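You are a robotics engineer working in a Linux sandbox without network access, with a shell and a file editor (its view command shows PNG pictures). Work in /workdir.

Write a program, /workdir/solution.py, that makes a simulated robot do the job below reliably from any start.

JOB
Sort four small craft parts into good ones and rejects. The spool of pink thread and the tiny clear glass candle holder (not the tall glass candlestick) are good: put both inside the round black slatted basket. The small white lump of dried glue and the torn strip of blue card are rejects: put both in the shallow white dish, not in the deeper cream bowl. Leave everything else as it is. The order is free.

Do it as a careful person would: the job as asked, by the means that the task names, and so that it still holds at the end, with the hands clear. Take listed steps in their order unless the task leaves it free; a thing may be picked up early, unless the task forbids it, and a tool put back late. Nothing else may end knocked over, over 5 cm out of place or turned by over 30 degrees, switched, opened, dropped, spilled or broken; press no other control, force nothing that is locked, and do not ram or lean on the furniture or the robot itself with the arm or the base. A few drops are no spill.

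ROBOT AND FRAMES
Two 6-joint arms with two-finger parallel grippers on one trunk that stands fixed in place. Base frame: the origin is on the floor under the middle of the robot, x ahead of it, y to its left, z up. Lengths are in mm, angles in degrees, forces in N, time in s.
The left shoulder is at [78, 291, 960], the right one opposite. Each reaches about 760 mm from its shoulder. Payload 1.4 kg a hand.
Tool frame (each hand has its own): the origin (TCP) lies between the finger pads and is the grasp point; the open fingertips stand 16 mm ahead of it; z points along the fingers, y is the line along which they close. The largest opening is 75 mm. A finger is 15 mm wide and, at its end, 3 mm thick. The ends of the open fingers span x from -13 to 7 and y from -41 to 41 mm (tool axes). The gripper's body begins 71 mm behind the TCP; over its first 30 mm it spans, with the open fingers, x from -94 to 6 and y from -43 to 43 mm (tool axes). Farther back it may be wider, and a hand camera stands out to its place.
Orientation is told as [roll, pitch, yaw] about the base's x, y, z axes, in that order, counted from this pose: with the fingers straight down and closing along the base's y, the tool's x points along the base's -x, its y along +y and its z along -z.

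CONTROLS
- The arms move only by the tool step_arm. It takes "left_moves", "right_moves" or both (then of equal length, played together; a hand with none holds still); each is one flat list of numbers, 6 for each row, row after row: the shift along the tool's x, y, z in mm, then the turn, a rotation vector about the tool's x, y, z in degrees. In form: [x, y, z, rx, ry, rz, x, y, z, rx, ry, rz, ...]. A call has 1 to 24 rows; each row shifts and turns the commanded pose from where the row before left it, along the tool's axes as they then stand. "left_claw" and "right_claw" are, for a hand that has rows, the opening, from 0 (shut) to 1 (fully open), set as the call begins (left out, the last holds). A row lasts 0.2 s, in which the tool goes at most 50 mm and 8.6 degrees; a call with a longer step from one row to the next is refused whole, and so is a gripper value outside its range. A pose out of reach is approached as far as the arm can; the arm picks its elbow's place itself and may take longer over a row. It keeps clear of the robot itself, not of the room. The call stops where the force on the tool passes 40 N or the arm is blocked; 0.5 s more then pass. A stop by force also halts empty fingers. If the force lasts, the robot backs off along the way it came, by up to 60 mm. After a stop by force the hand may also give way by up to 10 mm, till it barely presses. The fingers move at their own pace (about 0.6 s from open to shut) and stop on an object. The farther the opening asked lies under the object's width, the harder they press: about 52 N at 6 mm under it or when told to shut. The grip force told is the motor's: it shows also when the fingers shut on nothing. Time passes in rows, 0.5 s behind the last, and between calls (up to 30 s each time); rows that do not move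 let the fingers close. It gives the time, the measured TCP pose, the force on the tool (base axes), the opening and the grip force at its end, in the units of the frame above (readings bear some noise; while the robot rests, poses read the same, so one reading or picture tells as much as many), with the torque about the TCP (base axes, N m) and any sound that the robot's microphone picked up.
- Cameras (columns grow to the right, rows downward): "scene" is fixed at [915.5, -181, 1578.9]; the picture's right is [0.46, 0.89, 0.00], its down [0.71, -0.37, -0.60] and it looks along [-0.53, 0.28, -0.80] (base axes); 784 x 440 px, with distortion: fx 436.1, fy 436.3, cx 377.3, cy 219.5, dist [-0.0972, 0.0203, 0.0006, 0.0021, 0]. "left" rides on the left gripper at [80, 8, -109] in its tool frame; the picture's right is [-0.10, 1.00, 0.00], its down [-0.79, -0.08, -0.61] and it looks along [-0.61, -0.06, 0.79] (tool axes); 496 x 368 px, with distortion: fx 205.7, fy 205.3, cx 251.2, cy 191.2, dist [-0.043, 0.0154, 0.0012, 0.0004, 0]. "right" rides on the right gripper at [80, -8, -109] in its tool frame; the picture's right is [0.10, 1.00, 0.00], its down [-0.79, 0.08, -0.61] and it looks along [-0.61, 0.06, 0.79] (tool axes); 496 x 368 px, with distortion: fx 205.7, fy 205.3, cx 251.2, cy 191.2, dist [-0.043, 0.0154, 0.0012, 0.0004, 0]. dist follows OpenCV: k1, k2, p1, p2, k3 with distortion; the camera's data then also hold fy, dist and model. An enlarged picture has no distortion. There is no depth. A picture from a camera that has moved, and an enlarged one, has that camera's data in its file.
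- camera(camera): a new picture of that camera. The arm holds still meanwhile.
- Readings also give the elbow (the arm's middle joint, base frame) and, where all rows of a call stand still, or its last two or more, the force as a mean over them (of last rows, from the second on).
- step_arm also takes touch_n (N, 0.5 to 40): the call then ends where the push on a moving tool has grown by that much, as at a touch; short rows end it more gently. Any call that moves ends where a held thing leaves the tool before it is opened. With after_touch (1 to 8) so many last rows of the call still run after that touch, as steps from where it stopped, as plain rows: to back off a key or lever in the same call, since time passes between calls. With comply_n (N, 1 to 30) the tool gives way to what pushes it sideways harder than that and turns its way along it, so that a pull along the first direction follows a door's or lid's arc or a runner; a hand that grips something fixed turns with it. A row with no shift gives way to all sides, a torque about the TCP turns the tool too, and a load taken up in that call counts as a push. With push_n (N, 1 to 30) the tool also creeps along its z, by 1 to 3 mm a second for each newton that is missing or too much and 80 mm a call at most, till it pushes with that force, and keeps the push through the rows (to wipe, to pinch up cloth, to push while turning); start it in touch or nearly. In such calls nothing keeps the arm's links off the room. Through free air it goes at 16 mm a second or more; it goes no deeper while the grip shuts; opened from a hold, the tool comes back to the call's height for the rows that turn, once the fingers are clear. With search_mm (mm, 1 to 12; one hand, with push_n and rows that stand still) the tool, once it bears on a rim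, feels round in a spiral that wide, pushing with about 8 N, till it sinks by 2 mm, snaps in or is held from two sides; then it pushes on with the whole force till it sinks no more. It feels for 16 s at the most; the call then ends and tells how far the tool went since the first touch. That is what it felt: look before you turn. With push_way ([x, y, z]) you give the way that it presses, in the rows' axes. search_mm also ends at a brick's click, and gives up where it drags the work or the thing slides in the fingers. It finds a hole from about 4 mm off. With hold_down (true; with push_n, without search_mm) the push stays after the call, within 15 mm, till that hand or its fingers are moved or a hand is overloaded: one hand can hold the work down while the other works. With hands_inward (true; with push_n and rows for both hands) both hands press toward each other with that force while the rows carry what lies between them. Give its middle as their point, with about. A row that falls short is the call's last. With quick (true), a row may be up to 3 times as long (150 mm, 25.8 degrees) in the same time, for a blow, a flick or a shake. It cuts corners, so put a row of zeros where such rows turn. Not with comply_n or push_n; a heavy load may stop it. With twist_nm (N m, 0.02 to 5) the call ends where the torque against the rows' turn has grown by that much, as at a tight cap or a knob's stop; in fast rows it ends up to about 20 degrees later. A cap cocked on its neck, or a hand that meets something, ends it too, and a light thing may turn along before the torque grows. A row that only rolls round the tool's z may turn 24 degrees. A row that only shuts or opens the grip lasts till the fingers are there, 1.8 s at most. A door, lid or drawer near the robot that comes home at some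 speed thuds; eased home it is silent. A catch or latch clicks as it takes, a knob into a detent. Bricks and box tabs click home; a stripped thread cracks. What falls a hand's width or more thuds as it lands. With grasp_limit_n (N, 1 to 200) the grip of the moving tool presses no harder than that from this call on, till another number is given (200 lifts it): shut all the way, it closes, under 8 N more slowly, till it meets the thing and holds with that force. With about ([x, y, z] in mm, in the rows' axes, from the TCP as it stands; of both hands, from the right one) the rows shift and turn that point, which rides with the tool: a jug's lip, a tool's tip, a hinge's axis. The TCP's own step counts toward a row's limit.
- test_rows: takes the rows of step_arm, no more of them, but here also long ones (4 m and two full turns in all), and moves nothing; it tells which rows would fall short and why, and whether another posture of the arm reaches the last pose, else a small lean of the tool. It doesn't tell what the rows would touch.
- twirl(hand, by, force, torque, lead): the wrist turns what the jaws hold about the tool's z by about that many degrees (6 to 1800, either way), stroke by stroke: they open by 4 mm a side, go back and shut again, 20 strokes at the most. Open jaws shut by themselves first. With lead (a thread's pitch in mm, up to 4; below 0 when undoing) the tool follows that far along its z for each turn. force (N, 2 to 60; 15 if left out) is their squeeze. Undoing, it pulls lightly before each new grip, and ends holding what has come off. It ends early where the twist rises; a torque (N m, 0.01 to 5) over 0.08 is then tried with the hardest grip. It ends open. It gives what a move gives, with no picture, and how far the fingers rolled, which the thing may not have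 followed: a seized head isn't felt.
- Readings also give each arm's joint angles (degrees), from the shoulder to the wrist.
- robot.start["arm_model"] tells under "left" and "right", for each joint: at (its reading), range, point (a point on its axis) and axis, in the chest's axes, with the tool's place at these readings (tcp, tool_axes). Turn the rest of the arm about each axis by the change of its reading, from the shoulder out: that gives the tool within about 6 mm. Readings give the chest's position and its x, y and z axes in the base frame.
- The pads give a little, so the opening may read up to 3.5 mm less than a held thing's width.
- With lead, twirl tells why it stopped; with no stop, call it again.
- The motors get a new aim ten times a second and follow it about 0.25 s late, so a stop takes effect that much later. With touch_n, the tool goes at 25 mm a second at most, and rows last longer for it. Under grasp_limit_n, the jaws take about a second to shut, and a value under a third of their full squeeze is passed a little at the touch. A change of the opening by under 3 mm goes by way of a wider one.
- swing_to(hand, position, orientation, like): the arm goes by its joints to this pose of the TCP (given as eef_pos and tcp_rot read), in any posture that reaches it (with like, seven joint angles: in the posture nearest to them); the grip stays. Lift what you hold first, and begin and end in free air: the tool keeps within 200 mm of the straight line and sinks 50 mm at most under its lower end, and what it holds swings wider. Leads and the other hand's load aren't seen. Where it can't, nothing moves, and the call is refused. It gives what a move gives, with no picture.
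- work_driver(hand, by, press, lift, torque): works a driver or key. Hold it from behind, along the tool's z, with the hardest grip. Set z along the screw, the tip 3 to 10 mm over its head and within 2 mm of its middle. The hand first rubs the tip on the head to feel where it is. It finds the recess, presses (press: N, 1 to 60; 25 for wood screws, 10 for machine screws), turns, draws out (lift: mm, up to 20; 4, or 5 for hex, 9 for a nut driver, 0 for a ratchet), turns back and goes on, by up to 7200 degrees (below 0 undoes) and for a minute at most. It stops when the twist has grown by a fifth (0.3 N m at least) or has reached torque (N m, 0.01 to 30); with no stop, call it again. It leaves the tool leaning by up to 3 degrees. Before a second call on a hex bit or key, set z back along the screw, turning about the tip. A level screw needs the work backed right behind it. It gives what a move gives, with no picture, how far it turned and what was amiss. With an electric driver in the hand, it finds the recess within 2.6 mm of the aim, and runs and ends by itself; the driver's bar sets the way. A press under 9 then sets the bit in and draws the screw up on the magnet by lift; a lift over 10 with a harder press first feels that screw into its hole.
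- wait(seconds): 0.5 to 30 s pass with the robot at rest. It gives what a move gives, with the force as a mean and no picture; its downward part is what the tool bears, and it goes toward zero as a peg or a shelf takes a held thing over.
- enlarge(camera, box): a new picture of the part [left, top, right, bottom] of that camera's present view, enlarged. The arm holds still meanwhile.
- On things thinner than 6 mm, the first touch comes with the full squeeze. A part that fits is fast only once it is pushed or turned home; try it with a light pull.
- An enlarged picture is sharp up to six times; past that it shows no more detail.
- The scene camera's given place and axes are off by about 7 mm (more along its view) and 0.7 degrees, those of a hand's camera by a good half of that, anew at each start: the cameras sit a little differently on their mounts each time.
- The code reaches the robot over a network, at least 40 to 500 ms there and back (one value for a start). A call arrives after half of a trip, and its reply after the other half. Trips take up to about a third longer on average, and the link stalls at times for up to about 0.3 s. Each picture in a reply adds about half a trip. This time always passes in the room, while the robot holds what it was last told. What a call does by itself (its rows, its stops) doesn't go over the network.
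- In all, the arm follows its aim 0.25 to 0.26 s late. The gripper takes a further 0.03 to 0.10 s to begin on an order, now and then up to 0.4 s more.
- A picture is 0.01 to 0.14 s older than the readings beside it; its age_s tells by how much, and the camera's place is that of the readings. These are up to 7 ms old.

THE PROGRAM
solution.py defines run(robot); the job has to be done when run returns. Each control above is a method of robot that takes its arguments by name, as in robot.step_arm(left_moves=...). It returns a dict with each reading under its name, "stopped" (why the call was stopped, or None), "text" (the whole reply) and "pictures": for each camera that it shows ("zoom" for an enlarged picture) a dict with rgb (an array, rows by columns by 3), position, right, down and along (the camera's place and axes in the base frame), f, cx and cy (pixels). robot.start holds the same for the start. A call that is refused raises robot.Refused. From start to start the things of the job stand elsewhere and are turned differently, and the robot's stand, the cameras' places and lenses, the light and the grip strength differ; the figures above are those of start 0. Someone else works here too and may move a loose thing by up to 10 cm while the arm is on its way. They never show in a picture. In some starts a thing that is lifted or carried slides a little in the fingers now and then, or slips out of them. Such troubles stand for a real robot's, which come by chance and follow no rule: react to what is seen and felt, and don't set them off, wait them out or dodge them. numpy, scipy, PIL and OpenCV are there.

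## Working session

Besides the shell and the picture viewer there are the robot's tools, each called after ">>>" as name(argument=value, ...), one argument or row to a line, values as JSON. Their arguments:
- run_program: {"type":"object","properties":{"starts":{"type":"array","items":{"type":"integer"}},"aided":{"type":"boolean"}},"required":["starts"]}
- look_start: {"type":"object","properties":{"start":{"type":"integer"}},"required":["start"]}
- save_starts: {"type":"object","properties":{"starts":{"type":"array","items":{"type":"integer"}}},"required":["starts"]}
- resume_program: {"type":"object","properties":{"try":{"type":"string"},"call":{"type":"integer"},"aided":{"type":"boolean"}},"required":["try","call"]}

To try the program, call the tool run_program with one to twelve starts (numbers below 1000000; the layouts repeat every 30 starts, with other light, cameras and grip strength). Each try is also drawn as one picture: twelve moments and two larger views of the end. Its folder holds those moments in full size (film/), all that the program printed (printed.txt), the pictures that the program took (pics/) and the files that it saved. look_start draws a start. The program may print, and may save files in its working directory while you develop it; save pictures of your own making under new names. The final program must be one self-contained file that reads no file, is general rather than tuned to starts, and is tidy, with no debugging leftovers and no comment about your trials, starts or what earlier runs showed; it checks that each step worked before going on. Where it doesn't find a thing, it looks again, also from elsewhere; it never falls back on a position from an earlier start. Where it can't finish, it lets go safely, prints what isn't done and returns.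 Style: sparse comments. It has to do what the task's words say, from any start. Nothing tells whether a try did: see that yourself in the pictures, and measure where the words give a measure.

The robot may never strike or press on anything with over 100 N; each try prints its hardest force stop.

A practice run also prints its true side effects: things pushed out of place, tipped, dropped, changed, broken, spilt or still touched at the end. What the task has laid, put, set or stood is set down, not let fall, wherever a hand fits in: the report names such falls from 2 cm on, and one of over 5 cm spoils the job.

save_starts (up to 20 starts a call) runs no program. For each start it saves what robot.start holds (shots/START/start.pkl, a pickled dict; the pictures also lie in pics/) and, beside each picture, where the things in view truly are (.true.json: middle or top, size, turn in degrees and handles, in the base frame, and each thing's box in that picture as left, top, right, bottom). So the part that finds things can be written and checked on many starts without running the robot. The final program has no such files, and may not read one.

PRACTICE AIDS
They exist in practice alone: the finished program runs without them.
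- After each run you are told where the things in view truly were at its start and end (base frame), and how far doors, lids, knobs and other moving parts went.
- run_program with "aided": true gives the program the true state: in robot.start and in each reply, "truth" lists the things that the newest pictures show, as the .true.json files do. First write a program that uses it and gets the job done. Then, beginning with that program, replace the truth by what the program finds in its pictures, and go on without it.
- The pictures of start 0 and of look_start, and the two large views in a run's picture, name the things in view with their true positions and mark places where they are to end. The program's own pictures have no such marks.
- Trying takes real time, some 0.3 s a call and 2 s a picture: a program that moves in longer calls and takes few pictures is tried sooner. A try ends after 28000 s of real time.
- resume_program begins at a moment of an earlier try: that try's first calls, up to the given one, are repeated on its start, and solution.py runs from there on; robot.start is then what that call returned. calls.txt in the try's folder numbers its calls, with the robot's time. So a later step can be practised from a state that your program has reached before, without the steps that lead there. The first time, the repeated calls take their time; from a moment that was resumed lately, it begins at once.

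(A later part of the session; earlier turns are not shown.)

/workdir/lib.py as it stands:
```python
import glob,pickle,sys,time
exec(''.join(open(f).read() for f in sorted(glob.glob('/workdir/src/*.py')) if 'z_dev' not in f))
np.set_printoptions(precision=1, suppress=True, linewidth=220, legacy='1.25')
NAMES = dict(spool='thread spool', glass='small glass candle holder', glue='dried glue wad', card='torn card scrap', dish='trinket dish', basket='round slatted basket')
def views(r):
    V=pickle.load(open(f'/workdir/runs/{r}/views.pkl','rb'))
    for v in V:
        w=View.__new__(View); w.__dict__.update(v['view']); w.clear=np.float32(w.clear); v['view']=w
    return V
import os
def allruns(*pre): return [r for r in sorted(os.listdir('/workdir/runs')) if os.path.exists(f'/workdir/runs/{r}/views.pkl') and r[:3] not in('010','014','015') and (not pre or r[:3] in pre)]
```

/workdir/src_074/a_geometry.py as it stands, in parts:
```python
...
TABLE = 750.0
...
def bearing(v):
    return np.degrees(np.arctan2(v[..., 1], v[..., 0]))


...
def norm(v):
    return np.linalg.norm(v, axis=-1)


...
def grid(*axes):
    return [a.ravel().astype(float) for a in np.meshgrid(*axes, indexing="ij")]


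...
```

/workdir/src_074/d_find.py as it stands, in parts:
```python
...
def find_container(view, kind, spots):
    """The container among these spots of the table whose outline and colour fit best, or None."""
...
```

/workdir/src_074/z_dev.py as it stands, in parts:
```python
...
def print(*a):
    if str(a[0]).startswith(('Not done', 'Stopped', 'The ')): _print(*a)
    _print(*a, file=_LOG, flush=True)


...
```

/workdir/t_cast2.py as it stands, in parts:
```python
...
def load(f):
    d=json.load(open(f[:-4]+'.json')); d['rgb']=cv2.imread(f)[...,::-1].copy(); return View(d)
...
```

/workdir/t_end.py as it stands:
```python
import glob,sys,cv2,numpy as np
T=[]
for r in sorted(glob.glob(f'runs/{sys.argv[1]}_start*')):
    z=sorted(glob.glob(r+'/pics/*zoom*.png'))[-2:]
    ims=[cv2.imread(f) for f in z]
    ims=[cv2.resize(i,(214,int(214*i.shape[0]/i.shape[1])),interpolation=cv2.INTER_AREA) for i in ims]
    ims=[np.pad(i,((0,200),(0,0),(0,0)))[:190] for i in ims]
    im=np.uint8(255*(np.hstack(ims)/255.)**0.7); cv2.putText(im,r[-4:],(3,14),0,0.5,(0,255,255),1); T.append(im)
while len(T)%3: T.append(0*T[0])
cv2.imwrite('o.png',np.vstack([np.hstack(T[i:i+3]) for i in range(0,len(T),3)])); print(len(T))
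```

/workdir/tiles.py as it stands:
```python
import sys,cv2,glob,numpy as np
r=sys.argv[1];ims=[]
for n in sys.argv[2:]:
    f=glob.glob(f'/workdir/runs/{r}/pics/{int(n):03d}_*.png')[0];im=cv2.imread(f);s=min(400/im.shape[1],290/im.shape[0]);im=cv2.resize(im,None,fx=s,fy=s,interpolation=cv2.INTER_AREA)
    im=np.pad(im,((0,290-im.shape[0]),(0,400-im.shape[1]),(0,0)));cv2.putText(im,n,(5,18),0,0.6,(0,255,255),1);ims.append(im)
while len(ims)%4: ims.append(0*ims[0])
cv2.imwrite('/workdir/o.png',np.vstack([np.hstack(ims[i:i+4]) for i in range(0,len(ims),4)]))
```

View /workdir/o.png

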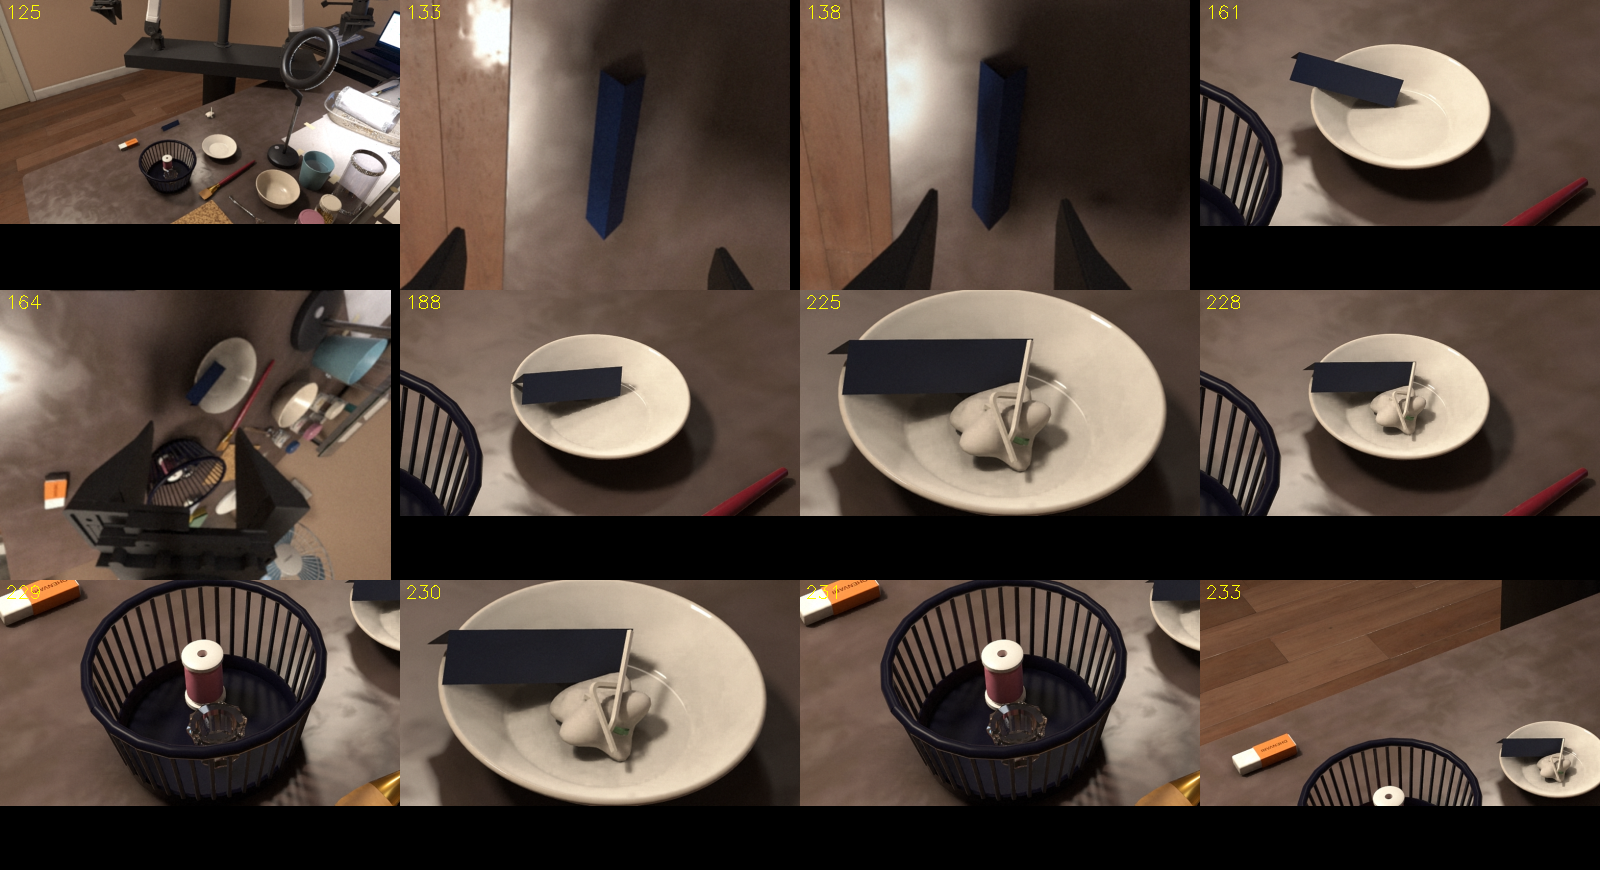

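>>> run_program(
  starts=[5042,5043,5044,5045,5046,5047,5048,5049,5050,5051,5052,5053],
)

```text
start 5042: the program ran to its end; ended at 311 s after 178 calls; force stops 0; side effects: none; picture: runs/075_start5042/film.png
truly, at the start (base frame, mm): thread spool middle [620.0, 25.0, 771.0], turned -1.0 degrees; round slatted basket middle [737.0, -133.0, 788.0], turned -36.0 degrees; small glass candle holder middle [562.0, -70.0, 764.0], turned 128.0 degrees; dried glue wad middle [374.0, 104.0, 756.0], turned 69.0 degrees; trinket dish middle [512.0, 53.0, 762.0], turned -44.0 degrees; torn card scrap middle [440.0, -98.0, 759.0], turned -23.0 degrees; ring light middle [585.0, 251.0, 955.0], turned -45.0 degrees; ring light key middle [563.0, 239.0, 772.0], slid to -0.0 (shut 0.0, open 2.0); eraser middle [624.0, -231.0, 756.0], turned -45.0 degrees
truly, at the end (base frame, mm): thread spool middle [751.0, -146.0, 768.0], turned 79.0 degrees; round slatted basket middle [733.0, -134.0, 788.0], turned -36.0 degrees; small glass candle holder middle [754.0, -120.0, 768.0], turned 112.0 degrees; dried glue wad middle [503.0, 40.0, 764.0], turned 109.0 degrees; trinket dish middle [512.0, 52.0, 762.0], turned -43.0 degrees; torn card scrap middle [518.0, 57.0, 772.0], turned 127.0 degrees; glue dish middle [211.0, 684.0, 763.0], turned -26.0 degrees; glued vase middle [325.0, 578.0, 802.0], turned -45.0 degrees; silver glitter jar lid middle [203.0, 799.0, 866.0], turned -45.0 degrees; flat glue brush middle [57.0, 774.0, 756.0], turned -53.0 degrees; shallow plastic tub middle [344.0, 598.0, 777.0], turned -28.0 degrees; silver glitter jar middle [203.0, 799.0, 811.0], turned -45.0 degrees; glue bottle lid middle [130.0, 858.0, 861.0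], turned 105.0 degrees; glue bottle middle [130.0, 858.0, 807.0], turned 105.0 degrees; tall glass candlestick middle [296.0, 825.0, 852.0], turned -35.0 degrees
truly, parts that move: ring light key slides from 0 (shut) to 2 (open) mm: -0 at the start, -0 to -0 on the way, -0 at the end

start 5043: the program ran to its end; ended at 285 s after 156 calls; force stops 0; side effects: none; picture: runs/075_start5043/film.png
truly, at the start (base frame, mm): thread spool middle [532.0, -126.0, 771.0], turned -67.0 degrees; round slatted basket middle [684.0, -102.0, 788.0], turned -44.0 degrees; small glass candle holder middle [558.0, -33.0, 764.0], turned -120.0 degrees; dried glue wad middle [380.0, -35.0, 756.0], turned -145.0 degrees; trinket dish middle [476.0, 131.0, 762.0], turned 138.0 degrees; torn card scrap middle [489.0, -40.0, 759.0], turned 146.0 degrees; ring light middle [549.0, 286.0, 955.0], turned -45.0 degrees; eraser middle [589.0, -196.0, 756.0], turned -45.0 degrees; ring light key middle [528.0, 274.0, 772.0], slid to -0.0 (shut 0.0, open 2.0)
truly, at the end (base frame, mm): thread spool middle [672.0, -106.0, 775.0], turned -75.0 degrees; round slatted basket middle [683.0, -103.0, 788.0], turned -44.0 degrees; small glass candle holder middle [711.0, -104.0, 768.0], turned -135.0 degrees; dried glue wad middle [462.0, 118.0, 770.0], turned -49.0 degrees; trinket dish middle [476.0, 131.0, 762.0], turned 138.0 degrees; torn card scrap middle [477.0, 134.0, 769.0], turned 146.0 degrees; glued vase middle [290.0, 613.0, 802.0], turned -45.0 degrees; glue dish middle [176.0, 719.0, 763.0], turned -26.0 degrees; shallow plastic tub middle [309.0, 633.0, 777.0], turned -28.0 degrees; silver glitter jar lid middle [168.0, 834.0, 866.0],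 turned -45.0 degrees; flat glue brush middle [22.0, 810.0, 756.0], turned -53.0 degrees; silver glitter jar middle [168.0, 834.0, 811.0], turned -45.0 degrees; glue bottle lid middle [95.0, 894.0, 861.0], turned 105.0 degrees; plastic offcut middle [93.0, 851.0, 751.0], turned -38.0 degrees
truly, parts that move: ring light key slides from 0 (shut) to 2 (open) mm: -0 at the start, -0 to -0 on the way, -0 at the end

start 5044: the program ran to its end; ended at 323 s after 191 calls; force stops 0; side effects: none; picture: runs/075_start5044/film.png
truly, at the start (base frame, mm): thread spool middle [371.0, -30.0, 771.0], turned 83.0 degrees; round slatted basket middle [624.0, -33.0, 788.0], turned -45.0 degrees; small glass candle holder middle [395.0, -80.0, 764.0], turned 160.0 degrees; dried glue wad middle [382.0, 52.0, 756.0], turned -34.0 degrees; trinket dish middle [475.0, 115.0, 762.0], turned -45.0 degrees; torn card scrap middle [503.0, -112.0, 759.0], turned 42.0 degrees; ring light middle [479.0, 286.0, 955.0], turned -45.0 degrees; eraser middle [518.0, -196.0, 756.0], turned -45.0 degrees; ring light key middle [457.0, 274.0, 772.0], slid to -0.0 (shut 0.0, open 2.0); wide glue brush middle [589.0, 139.0, 756.0], turned -41.0 degrees
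truly, at the end (base frame, mm): thread spool middle [612.0, -45.0, 775.0], turned 87.0 degrees; round slatted basket middle [624.0, -34.0, 788.0], turned -45.0 degrees; small glass candle holder middle [635.0, -12.0, 768.0], turned 102.0 degrees; dried glue wad middle [460.0, 101.0, 766.0], turned -72.0 degrees; trinket dish middle [474.0, 113.0, 762.0], turned -49.0 degrees; torn card scrap middle [480.0, 119.0, 766.0], turned -62.0 degrees; glued vase middle [219.0, 613.0, 802.0], turned -45.0 degrees; shallow plastic tub middle [238.0, 633.0, 777.0], turned -28.0 degrees; glue dish middle [105.0, 719.0, 763.0], turned -26.0 degrees; silver glitter jar middle [97.0, 834.0, 811.0], turned -45.0 degrees; flat glue brush middle [-49.0, 810.0, 756.0], turned -53.0 degrees; tall glass candlestick middle [190.0, 861.0, 852.0], turned -35.0 degrees; plastic offcut middle [23.0, 851.0, 751.0], turned -38.0 degrees
truly, parts that move: ring light key slides from 0 (shut) to 2 (open) mm: -0 at the start, -0 to -0 on the way, -0 at the end; tripod clamp jaw slides from -2 (shut) to 20 (open) mm: -0.3 at the start, -0.3 to -0.3 on the way, -0.3 at the end

start 5045: the program ran to its end; ended at 321 s after 157 calls; force stops 0; side effects: none; picture: runs/075_start5045/film.png
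truly, at the start (base frame, mm): thread spool middle [400.0, -74.0, 771.0], turned -156.0 degrees; round slatted basket middle [653.0, -133.0, 788.0], turned 54.0 degrees; small glass candle holder middle [533.0, 24.0, 764.0], turned 17.0 degrees; dried glue wad middle [282.0, -15.0, 756.0], turned -125.0 degrees; trinket dish middle [395.0, 101.0, 762.0], turned 149.0 degrees; torn card scrap middle [467.0, -153.0, 759.0], turned -171.0 degrees; ring light middle [514.0, 251.0, 955.0], turned -45.0 degrees; ring light key middle [493.0, 238.0, 772.0], slid to -0.0 (shut 0.0, open 2.0); eraser middle [553.0, -231.0, 756.0], turned -45.0 degrees
truly, at the end (base frame, mm): thread spool middle [630.0, -137.0, 775.0], turned 172.0 degrees; round slatted basket middle [651.0, -135.0, 788.0], turned 54.0 degrees; small glass candle holder middle [673.0, -146.0, 768.0], turned -1.0 degrees; dried glue wad middle [383.0, 112.0, 764.0], turned -159.0 degrees; trinket dish middle [395.0, 101.0, 762.0], turned 148.0 degrees; torn card scrap middle [403.0, 95.0, 770.0], turned -127.0 degrees; glued vase middle [254.0, 578.0, 802.0], turned -45.0 degrees; glue dish middle [140.0, 684.0, 763.0], turned -26.0 degrees; shallow plastic tub middle [273.0, 598.0, 777.0], turned -28.0 degrees
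truly, parts that move: ring light key slides from 0 (shut) to 2 (open) mm: -0 at the start, -0 to -0 on the way, -0 at the end; tripod clamp jaw slides from -2 (shut) to 20 (open) mm: -0.3 at the start, -0.3 to -0.3 on the way, -0.3 at the end

start 5046: the program ran to its end; ended at 255 s after 154 calls; force stops 0; side effects: none; picture: runs/075_start5046/film.png
truly, at the start (base frame, mm): thread spool middle [525.0, -106.0, 771.0], turned -164.0 degrees; round slatted basket middle [624.0, -33.0, 788.0], turned -45.0 degrees; small glass candle holder middle [446.0, -114.0, 764.0], turned -129.0 degrees; dried glue wad middle [279.0, 65.0, 756.0], turned -47.0 degrees; trinket dish middle [480.0, 66.0, 762.0], turned 129.0 degrees; torn card scrap middle [383.0, -44.0, 759.0], turned -26.0 degrees; ring light middle [479.0, 286.0, 955.0], turned -45.0 degrees; eraser middle [518.0, -196.0, 756.0], turned -45.0 degrees; ring light key middle [457.0, 274.0, 772.0], slid to -0.0 (shut 0.0, open 2.0); wide glue brush middle [589.0, 139.0, 756.0], turned -41.0 degrees
truly, at the end (base frame, mm): thread spool middle [608.0, -48.0, 775.0], turned -156.0 degrees; round slatted basket middle [624.0, -33.0, 788.0], turned -45.0 degrees; small glass candle holder middle [637.0, -12.0, 768.0], turned -129.0 degrees; dried glue wad middle [466.0, 77.0, 764.0], turned -62.0 degrees; trinket dish middle [480.0, 66.0, 762.0], turned 129.0 degrees; torn card scrap middle [484.0, 61.0, 769.0], turned 43.0 degrees; glued vase middle [219.0, 613.0, 802.0], turned -45.0 degrees; shallow plastic tub middle [238.0, 633.0, 777.0], turned -28.0 degrees; glue dish middle [105.0, 719.0, 763.0], turned -26.0 degrees; silver glitter jar lid middle [97.0, 834.0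, 866.0], turned -45.0 degrees; silver glitter jar middle [97.0, 834.0, 811.0], turned -45.0 degrees; glue bottle lid middle [24.0, 894.0, 861.0], turned 105.0 degrees; tall glass candlestick middle [190.0, 861.0, 852.0], turned -35.0 degrees; tripod clamp jaw middle [396.0, 794.0, 1029.0], slid to -0.3 (shut -2.0, open 20.0); glue bottle middle [24.0, 894.0, 807.0], turned 105.0 degrees
truly, parts that move: ring light key slides from 0 (shut) to 2 (open) mm: -0 at the start, -0 to -0 on the way, -0 at the end; tripod clamp jaw slides from -2 (shut) to 20 (open) mm: -0.3 at the start, -0.3 to -0.3 on the way, -0.3 at the end

start 5047: the program ran to its end; ended at 312 s after 189 calls; force stops 0; side effects: none; picture: runs/075_start5047/film.png
truly, at the start (base frame, mm): thread spool middle [414.0, -74.0, 771.0], turned -111.0 degrees; round slatted basket middle [624.0, -33.0, 788.0], turned -45.0 degrees; small glass candle holder middle [470.0, -45.0, 764.0], turned 99.0 degrees; dried glue wad middle [319.0, 119.0, 756.0], turned 76.0 degrees; trinket dish middle [491.0, 102.0, 762.0], turned 143.0 degrees; torn card scrap middle [370.0, 36.0, 759.0], turned 30.0 degrees; ring light middle [479.0, 286.0, 955.0], turned -45.0 degrees; eraser middle [518.0, -196.0, 756.0], turned -45.0 degrees; ring light key middle [457.0, 274.0, 772.0], slid to -0.0 (shut 0.0, open 2.0); wide glue brush middle [589.0, 139.0, 756.0], turned -41.0 degrees
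truly, at the end (base frame, mm): thread spool middle [607.0, -48.0, 775.0], turned -116.0 degrees; round slatted basket middle [624.0, -34.0, 788.0], turned -45.0 degrees; small glass candle holder middle [634.0, -19.0, 768.0], turned 96.0 degrees; dried glue wad middle [482.0, 89.0, 764.0], turned 117.0 degrees; trinket dish middle [490.0, 102.0, 762.0], turned 143.0 degrees; torn card scrap middle [497.0, 109.0, 771.0], turned -40.0 degrees; glued vase middle [219.0, 613.0, 802.0], turned -45.0 degrees; shallow plastic tub middle [238.0, 633.0, 777.0], turned -28.0 degrees; glue dish middle [105.0, 719.0, 763.0], turned -26.0 degrees; silver glitter jar lid middle [97.0, 834.0, 866.0], turned -45.0 degrees; silver glitter jar middle [97.0, 834.0, 811.0], turned -45.0 degrees; flat glue brush middle [-49.0, 810.0, 756.0], turned -53.0 degrees; tall glass candlestick middle [190.0, 861.0, 852.0], turned -35.0 degrees; glue bottle lid middle [24.0, 894.0, 861.0], turned 105.0 degrees; tripod clamp jaw middle [396.0, 794.0, 1029.0], slid to -0.3 (shut -2.0, open 20.0); glue bottle middle [24.0, 894.0, 807.0], turned 105.0 degrees
truly, parts that move: ring light key slides from 0 (shut) to 2 (open) mm: -0 at the start, -0 to -0 on the way, -0 at the end; tripod clamp jaw slides from -2 (shut) to 20 (open) mm: -0.3 at the start, -0.3 to -0.3 on the way, -0.3 at the end

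start 5048: the program ran to its end; ended at 259 s after 150 calls; force stops 0; side effects: none; picture: runs/075_start5048/film.png
truly, at the start (base frame, mm): thread spool middle [583.0, -173.0, 771.0], turned -31.0 degrees; round slatted basket middle [762.0, -179.0, 788.0], turned 132.0 degrees; small glass candle holder middle [438.0, -46.0, 764.0], turned 10.0 degrees; dried glue wad middle [319.0, 77.0, 756.0], turned -89.0 degrees; trinket dish middle [593.0, 58.0, 762.0], turned 112.0 degrees; torn card scrap middle [547.0, -101.0, 759.0], turned -137.0 degrees; ring light middle [585.0, 251.0, 955.0], turned -45.0 degrees; ring light key middle [563.0, 239.0, 772.0], slid to -0.0 (shut 0.0, open 2.0)
truly, at the end (base frame, mm): thread spool middle [747.0, -186.0, 775.0], turned -35.0 degrees; round slatted basket middle [758.0, -181.0, 788.0], turned 134.0 degrees; small glass candle holder middle [796.0, -187.0, 768.0], turned -9.0 degrees; dried glue wad middle [597.0, 42.0, 766.0], turned -77.0 degrees; trinket dish middle [593.0, 58.0, 762.0], turned 112.0 degrees; torn card scrap middle [590.0, 61.0, 769.0], turned -140.0 degrees; glue dish middle [211.0, 684.0, 763.0], turned -26.0 degrees; glued vase middle [325.0, 578.0, 802.0], turned -45.0 degrees; silver glitter jar lid middle [203.0, 799.0, 866.0], turned -45.0 degrees; shallow plastic tub middle [344.0, 598.0, 777.0], turned -28.0 degrees; flat glue brush middle [57.0, 774.0, 756.0], turned -53.0 degrees; silver glitter jar middle [203.0, 799.0, 811.0], turned -45.0 degrees; glue bottle lid middle [130.0, 858.0, 861.0], turned 105.0 degrees; plastic offcut middle [129.0, 815.0, 751.0], turned -38.0 degrees; glue bottle middle [130.0, 858.0, 807.0], turned 105.0 degrees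; tall glass candlestick middle [296.0, 825.0, 852.0], turned -35.0 degrees
truly, parts that move: ring light key slides from 0 (shut) to 2 (open) mm: -0 at the start, -0 to -0 on the way, -0 at the end

start 5049: the program ran to its end; ended at 259 s after 155 calls; force stops 0; side effects: none; picture: runs/075_start5049/film.png
truly, at the start (base frame, mm): thread spool middle [496.0, -24.0, 771.0], turned -40.0 degrees; round slatted basket middle [730.0, -69.0, 788.0], turned -45.0 degrees; small glass candle holder middle [442.0, 33.0, 764.0], turned 62.0 degrees; dried glue wad middle [396.0, -45.0, 756.0], turned 81.0 degrees; trinket dish middle [582.0, 80.0, 762.0], turned -45.0 degrees; torn card scrap middle [489.0, -123.0, 759.0], turned -125.0 degrees; ring light middle [585.0, 251.0, 955.0], turned -45.0 degrees; ring light key middle [563.0, 239.0, 772.0], slid to -0.0 (shut 0.0, open 2.0); eraser middle [624.0, -231.0, 756.0], turned -45.0 degrees
truly, at the end (base frame, mm): thread spool middle [728.0, -81.0, 775.0], turned -53.0 degrees; round slatted basket middle [727.0, -78.0, 788.0], turned -42.0 degrees; small glass candle holder middle [768.0, -71.0, 768.0], turned 50.0 degrees; dried glue wad middle [570.0, 63.0, 770.0], turned 111.0 degrees; trinket dish middle [582.0, 80.0, 762.0], turned -45.0 degrees; torn card scrap middle [582.0, 80.0, 769.0], turned 130.0 degrees; glue dish middle [211.0, 684.0, 763.0], turned -26.0 degrees; glued vase middle [325.0, 578.0, 802.0], turned -45.0 degrees; silver glitter jar lid middle [203.0, 799.0, 866.0], turned -45.0 degrees; flat glue brush middle [57.0, 774.0, 756.0], turned -53.0 degrees; shallow plastic tub middle [344.0, 598.0, 777.0], turned -28.0 degrees; silver glitter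 jar middle [203.0, 799.0, 811.0], turned -45.0 degrees; glue bottle lid middle [130.0, 858.0, 861.0], turned 105.0 degrees; plastic offcut middle [129.0, 815.0, 751.0], turned -38.0 degrees; glue bottle middle [130.0, 858.0, 807.0], turned 105.0 degrees; tall glass candlestick middle [296.0, 825.0, 852.0], turned -35.0 degrees
truly, parts that move: ring light key slides from 0 (shut) to 2 (open) mm: -0 at the start, -0 to -0 on the way, -0 at the end

start 5050: the program ran to its end; ended at 313 s after 155 calls; force stops 0; side effects: none; picture: runs/075_start5050/film.png
truly, at the start (base frame, mm): thread spool middle [485.0, 19.0, 771.0], turned -154.0 degrees; round slatted basket middle [638.0, -22.0, 788.0], turned 44.0 degrees; small glass candle holder middle [447.0, 91.0, 764.0], turned 147.0 degrees; dried glue wad middle [325.0, 48.0, 756.0], turned 144.0 degrees; trinket dish middle [511.0, 150.0, 762.0], turned -45.0 degrees; torn card scrap middle [501.0, -74.0, 759.0], turned 156.0 degrees; ring light middle [514.0, 321.0, 955.0], turned -45.0 degrees; ring light key middle [493.0, 309.0, 772.0], slid to -0.0 (shut 0.0, open 2.0); eraser middle [553.0, -161.0, 756.0], turned -45.0 degrees; wide glue brush middle [624.0, 175.0, 756.0], turned -41.0 degrees
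truly, at the end (base frame, mm): thread spool middle [631.0, -30.0, 775.0], turned -168.0 degrees; round slatted basket middle [636.0, -25.0, 788.0], turned 42.0 degrees; small glass candle holder middle [671.0, -21.0, 768.0], turned 134.0 degrees; dried glue wad middle [498.0, 160.0, 764.0], turned 123.0 degrees; trinket dish middle [512.0, 149.0, 762.0], turned -47.0 degrees; torn card scrap middle [516.0, 143.0, 769.0], turned -134.0 degrees; glued vase middle [254.0, 648.0, 802.0], turned -45.0 degrees; shallow plastic tub middle [273.0, 668.0, 777.0], turned -28.0 degrees; glue dish middle [140.0, 755.0, 763.0], turned -26.0 degrees; silver glitter jar lid middle [133.0, 870.0, 866.0], turned -45.0 degrees; flat glue brush middle [-14.0, 845.0, 756.0], turned -53.0 degrees; silver glitter jar middle [133.0, 870.0, 811.0], turned -45.0 degrees
truly, parts that move: ring light key slides from 0 (shut) to 2 (open) mm: -0 at the start, -0 to -0 on the way, -0 at the end

start 5051: the program ran to its end; ended at 374 s after 218 calls; force stops 0; side effects: small glass candle holder was let fall 2 cm into its place; picture: runs/075_start5051/film.png
truly, at the start (base frame, mm): thread spool middle [622.0, 39.0, 771.0], turned 33.0 degrees; round slatted basket middle [765.0, -34.0, 788.0], turned -45.0 degrees; small glass candle holder middle [624.0, -76.0, 764.0], turned -144.0 degrees; dried glue wad middle [435.0, 13.0, 756.0], turned 150.0 degrees; trinket dish middle [509.0, 113.0, 762.0], turned 11.0 degrees; torn card scrap middle [574.0, -142.0, 759.0], turned 24.0 degrees; ring light middle [620.0, 286.0, 955.0], turned -45.0 degrees; ring light key middle [599.0, 274.0, 772.0], slid to -0.0 (shut 0.0, open 2.0)
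truly, at the end (base frame, mm): thread spool middle [746.0, -19.0, 768.0], turned 95.0 degrees; round slatted basket middle [720.0, -13.0, 788.0], turned -39.0 degrees; small glass candle holder middle [743.0, 16.0, 768.0], turned -166.0 degrees; dried glue wad middle [529.0, 102.0, 765.0], turned 162.0 degrees; trinket dish middle [511.0, 111.0, 762.0], turned 10.0 degrees; torn card scrap middle [508.0, 114.0, 769.0], turned 39.0 degrees; glue dish middle [247.0, 719.0, 763.0], turned -26.0 degrees; glued vase middle [361.0, 613.0, 802.0], turned -45.0 degrees; flat glue brush middle [93.0, 810.0, 756.0], turned -53.0 degrees; shallow plastic tub middle [380.0, 633.0, 777.0], turned -28.0 degrees; silver glitter jar middle [239.0, 834.0, 811.0], turned -45.0 degrees
truly, parts that move: ring light key slides from 0 (shut) to 2 (open) mm: -0 at the start, -0 to -0 on the way, -0 at the end

start 5052: the program ran to its end; ended at 346 s after 202 calls; force stops 0; side effects: none; picture: runs/075_start5052/film.png
truly, at the start (base frame, mm): thread spool middle [453.0, -29.0, 771.0], turned -110.0 degrees; round slatted basket middle [708.0, -121.0, 788.0], turned -35.0 degrees; small glass candle holder middle [500.0, 26.0, 764.0], turned -4.0 degrees; dried glue wad middle [418.0, 84.0, 756.0], turned 178.0 degrees; trinket dish middle [579.0, 84.0, 762.0], turned -36.0 degrees; torn card scrap middle [460.0, -96.0, 759.0], turned 24.0 degrees; ring light middle [549.0, 286.0, 955.0], turned -45.0 degrees; eraser middle [589.0, -196.0, 756.0], turned -45.0 degrees; ring light key middle [528.0, 274.0, 772.0], slid to -0.0 (shut 0.0, open 2.0)
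truly, at the end (base frame, mm): thread spool middle [701.0, -125.0, 775.0], turned -134.0 degrees; round slatted basket middle [707.0, -121.0, 788.0], turned -36.0 degrees; small glass candle holder middle [733.0, -123.0, 768.0], turned -18.0 degrees; dried glue wad middle [565.0, 84.0, 764.0], turned 86.0 degrees; trinket dish middle [579.0, 84.0, 762.0], turned -36.0 degrees; torn card scrap middle [588.0, 89.0, 772.0], turned 110.0 degrees; shallow plastic tub middle [309.0, 633.0, 777.0], turned -28.0 degrees
truly, parts that move: ring light key slides from 0 (shut) to 2 (open) mm: -0 at the start, -0 to -0 on the way, -0 at the end

start 5053: the program ran to its end; ended at 292 s after 185 calls; force stops 0; side effects: none; picture: runs/075_start5053/film.png
truly, at the start (base frame, mm): thread spool middle [449.0, -153.0, 771.0], turned 107.0 degrees; round slatted basket middle [624.0, -33.0, 788.0], turned -45.0 degrees; small glass candle holder middle [359.0, 17.0, 764.0], turned 135.0 degrees; dried glue wad middle [309.0, 146.0, 756.0], turned -42.0 degrees; trinket dish middle [489.0, 99.0, 762.0], turned -127.0 degrees; torn card scrap middle [403.0, -75.0, 759.0], turned -124.0 degrees; ring light middle [479.0, 286.0, 955.0], turned -45.0 degrees; ring light key middle [457.0, 274.0, 772.0], slid to -0.0 (shut 0.0, open 2.0); wide glue brush middle [589.0, 139.0, 756.0], turned -41.0 degrees
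truly, at the end (base frame, mm): thread spool middle [606.0, -40.0, 775.0], turned 99.0 degrees; round slatted basket middle [624.0, -33.0, 788.0], turned -45.0 degrees; small glass candle holder middle [648.0, -39.0, 768.0], turned 103.0 degrees; dried glue wad middle [473.0, 76.0, 769.0], turned -61.0 degrees; trinket dish middle [489.0, 98.0, 762.0], turned -128.0 degrees; torn card scrap middle [489.0, 98.0, 767.0], turned 146.0 degrees; glued vase middle [219.0, 613.0, 802.0], turned -45.0 degrees; shallow plastic tub middle [238.0, 633.0, 777.0], turned -28.0 degrees; ring light middle [479.0, 286.0, 955.0], turned -45.0 degrees
truly, parts that move: ring light key slides from 0 (shut) to 2 (open) mm: -0 at the start, -0 to -0 on the way, -0 at the end; tripod clamp jaw slides from -2 (shut) to 20 (open) mm: -0.3 at the start, -0.3 to -0.3 on the way, -0.3 at the end
```

```bash
cd /workdir && grep -H . runs/075_*/printed.txt; cat > t_track.py <<'E'
from t_cast2 import *
o,l=grid(np.arange(0, 900, 4), np.arange(-150, 900, 4))
spots=np.column_stack([o,l,0*o]);spots=spots[(norm(spots) > 250) & (np.abs(bearing(spots) - 35) < 45)&(norm(spots)<850)]+[60,-300,TABLE]
for f in sorted(glob.glob(f'runs/{sys.argv[1]}/pics/*_scene.png')):
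    c=find_container(load(f),sys.argv[2],spots);print(f[-13:-10],c and c.at[:2].round(),end='; ')
E
python3 t_track.py 075_start5051 basket; python3 t_end.py 075
```

```text
000 [755. -37.]; 001 [755. -37.]; 034 [697.  -1.]; 036 [698.  -1.]; 066 [698.  -0.]; 071 [698.  -1.]; 082 [694.  -3.]; 119 [710. -14.]; 121 [710. -14.]; 149 [711. -13.]; 153 [711. -13.]; 162 [709. -17.]; 191 [709. -17.]; 194 [709. -17.]; 202 [709. -17.]; 230 [709. -17.]; 234 [709. -17.]; 241 [709. -17.]; 244 [709. -17.]; 12
```

View /workdir/o.png

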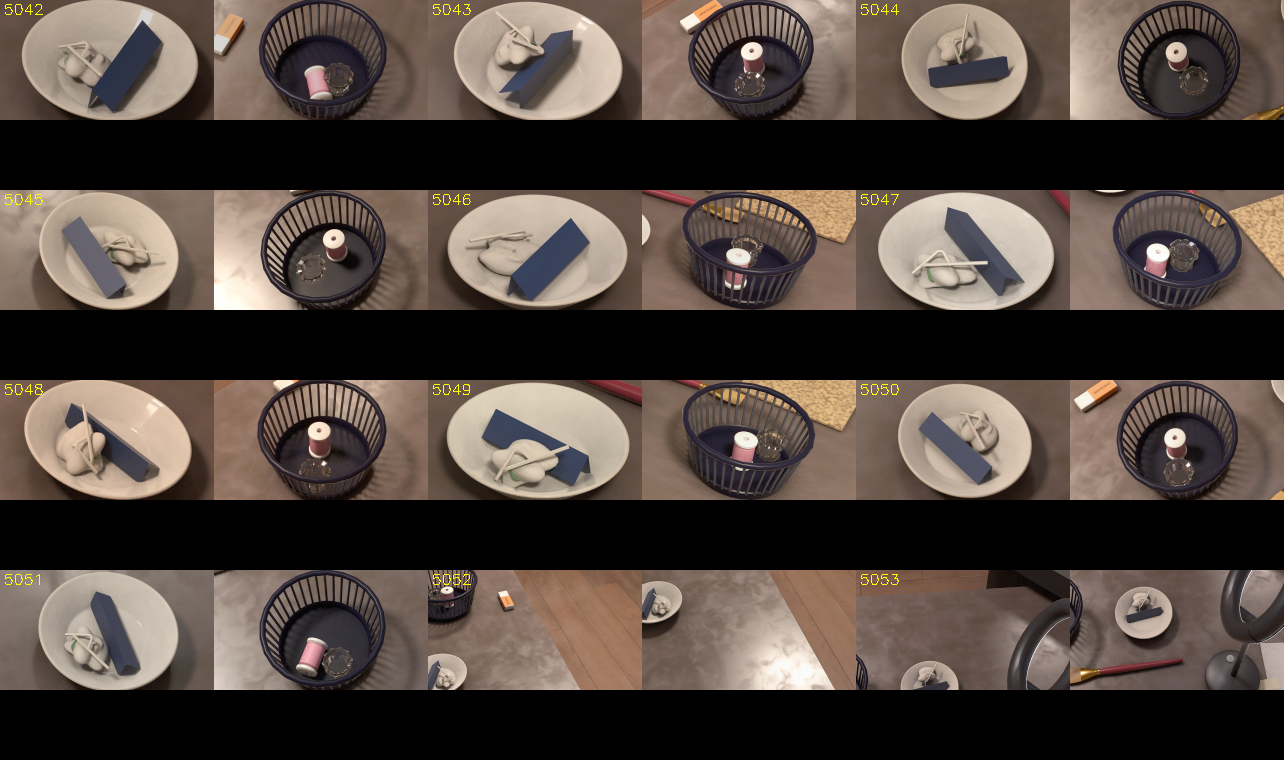

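```bash
cd /workdir && ls runs/075_start5051/pics | grep png | sed -n '10,42p' | tr '\n' ' '; sed -n '14,112p' runs/075_start5051/calls.txt | cut -c1-60 | tr '\n' ';'
```

```text
014_right.png 015_zoom.png 019_right.png 020_zoom.png 034_scene.png 035_zoom.png 036_scene.png 037_zoom.png 038_zoom.png 039_zoom.png 040_zoom.png 044_right.png 046_right.png 048_zoom.png 051_right.png 052_zoom.png 061_right.png 066_scene.png 071_scene.png 082_scene.png 083_zoom.png 087_right.png 088_zoom.png 091_right.png 092_zoom.png 099_right.png 100_right.png 101_zoom.png 103_right.png 119_scene.png 120_zoom.png 121_scene.png 122_zoom.png 14 33.0 s step_arm;15 33.1 s camera;16 33.4 s enlarge;17 34.5 s step_arm;18 35.8 s step_arm;19 36.5 s step_arm;20 42.0 s step_arm;21 43.5 s step_arm;22 45.6 s step_arm;23 47.0 s step_arm;24 51.2 s step_arm;25 56.6 s step_arm;26 57.6 s step_arm;27 57.7 s camera;28 58.4 s enlarge;29 58.5 s camera;30 59.2 s enlarge;31 59.6 s enlarge;32 60.0 s enlarge;33 60.4 s enlarge;34 66.1 s step_arm;35 67.9 s step_arm;36 68.0 s camera;37 71.1 s step_arm;38 71.2 s camera;39 71.4 s enlarge;40 73.3 s step_arm;41 75.1 s step_arm;42 75.2 s camera;43 75.5 s enlarge;44 76.8 s step_arm;45 78.0 s step_arm;46 81.8 s step_arm;47 85.6 s step_arm;48 86.4 s step_arm;49 90.1 s step_arm;50 90.2 s camera;51 91.3 s step_arm;52 92.4 s step_arm;53 93.8 s step_arm;54 93.9 s camera;55 95.6 s step_arm;56 96.6 s step_arm;57 97.6 s step_arm;58 98.4 s step_arm;59 98.5 s camera;60 101.0 s step_arm;61 102.5 s step_arm;62 105.5 s step_arm;63 106.9 s step_arm;64 111.9 s step_arm;65 117.3 s step_arm;66 118.5 s step_arm;67 118.6 s camera;68 119.2 s enlarge;69 124.9 s step_arm;70 127.1 s step_arm;71 127.2 s camera;72 127.5 s enlarge;73 129.6 s step_arm;74 131.4 s step_arm;75 131.5 s camera;76 131.9 s enlarge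;77 133.4 s step_arm;78 135.4 s step_arm;79 136.8 s step_arm;80 140.6 s step_arm;81 140.7 s camera;82 141.0 s camera;83 141.4 s enlarge;84 145.4 s step_arm;85 145.5 s camera;86 151.5 s step_arm;87 153.4 s step_arm;88 154.6 s step_arm;89 155.6 s step_arm;90 156.8 s step_arm;91 158.3 s step_arm;92 159.5 s step_arm;93 162.1 s step_arm;94 164.3 s step_arm;95 169.6 s step_arm;96 175.0 s step_arm;97 176.6 s step_arm;98 176.7 s camera;99 177.2 s enlarge;100 177.4 s camera;101 178.0 s enlarge;102 178.3 s enlarge;103 178.7 s enlarge;104 179.1 s enlarge;105 184.8 s step_arm;106 187.0 s step_arm;107 187.1 s camera;108 187.5 s enlarge;109 189.5 s step_arm;110 191.5 s step_arm;111 191.6 s camera;112 191.9 s enlarge;
```

```bash
cd /workdir && python3 tiles.py 075_start5051 12 14 19 34 44 61 83 87 99 100 103 120; ls runs/075_start5051/film
```

```text
00_0s.png
01_26s.png
02_59s.png
03_86s.png
04_105s.png
05_141s.png
06_177s.png
07_216s.png
08_264s.png
09_302s.png
10_368s.png
11_374s.png
```

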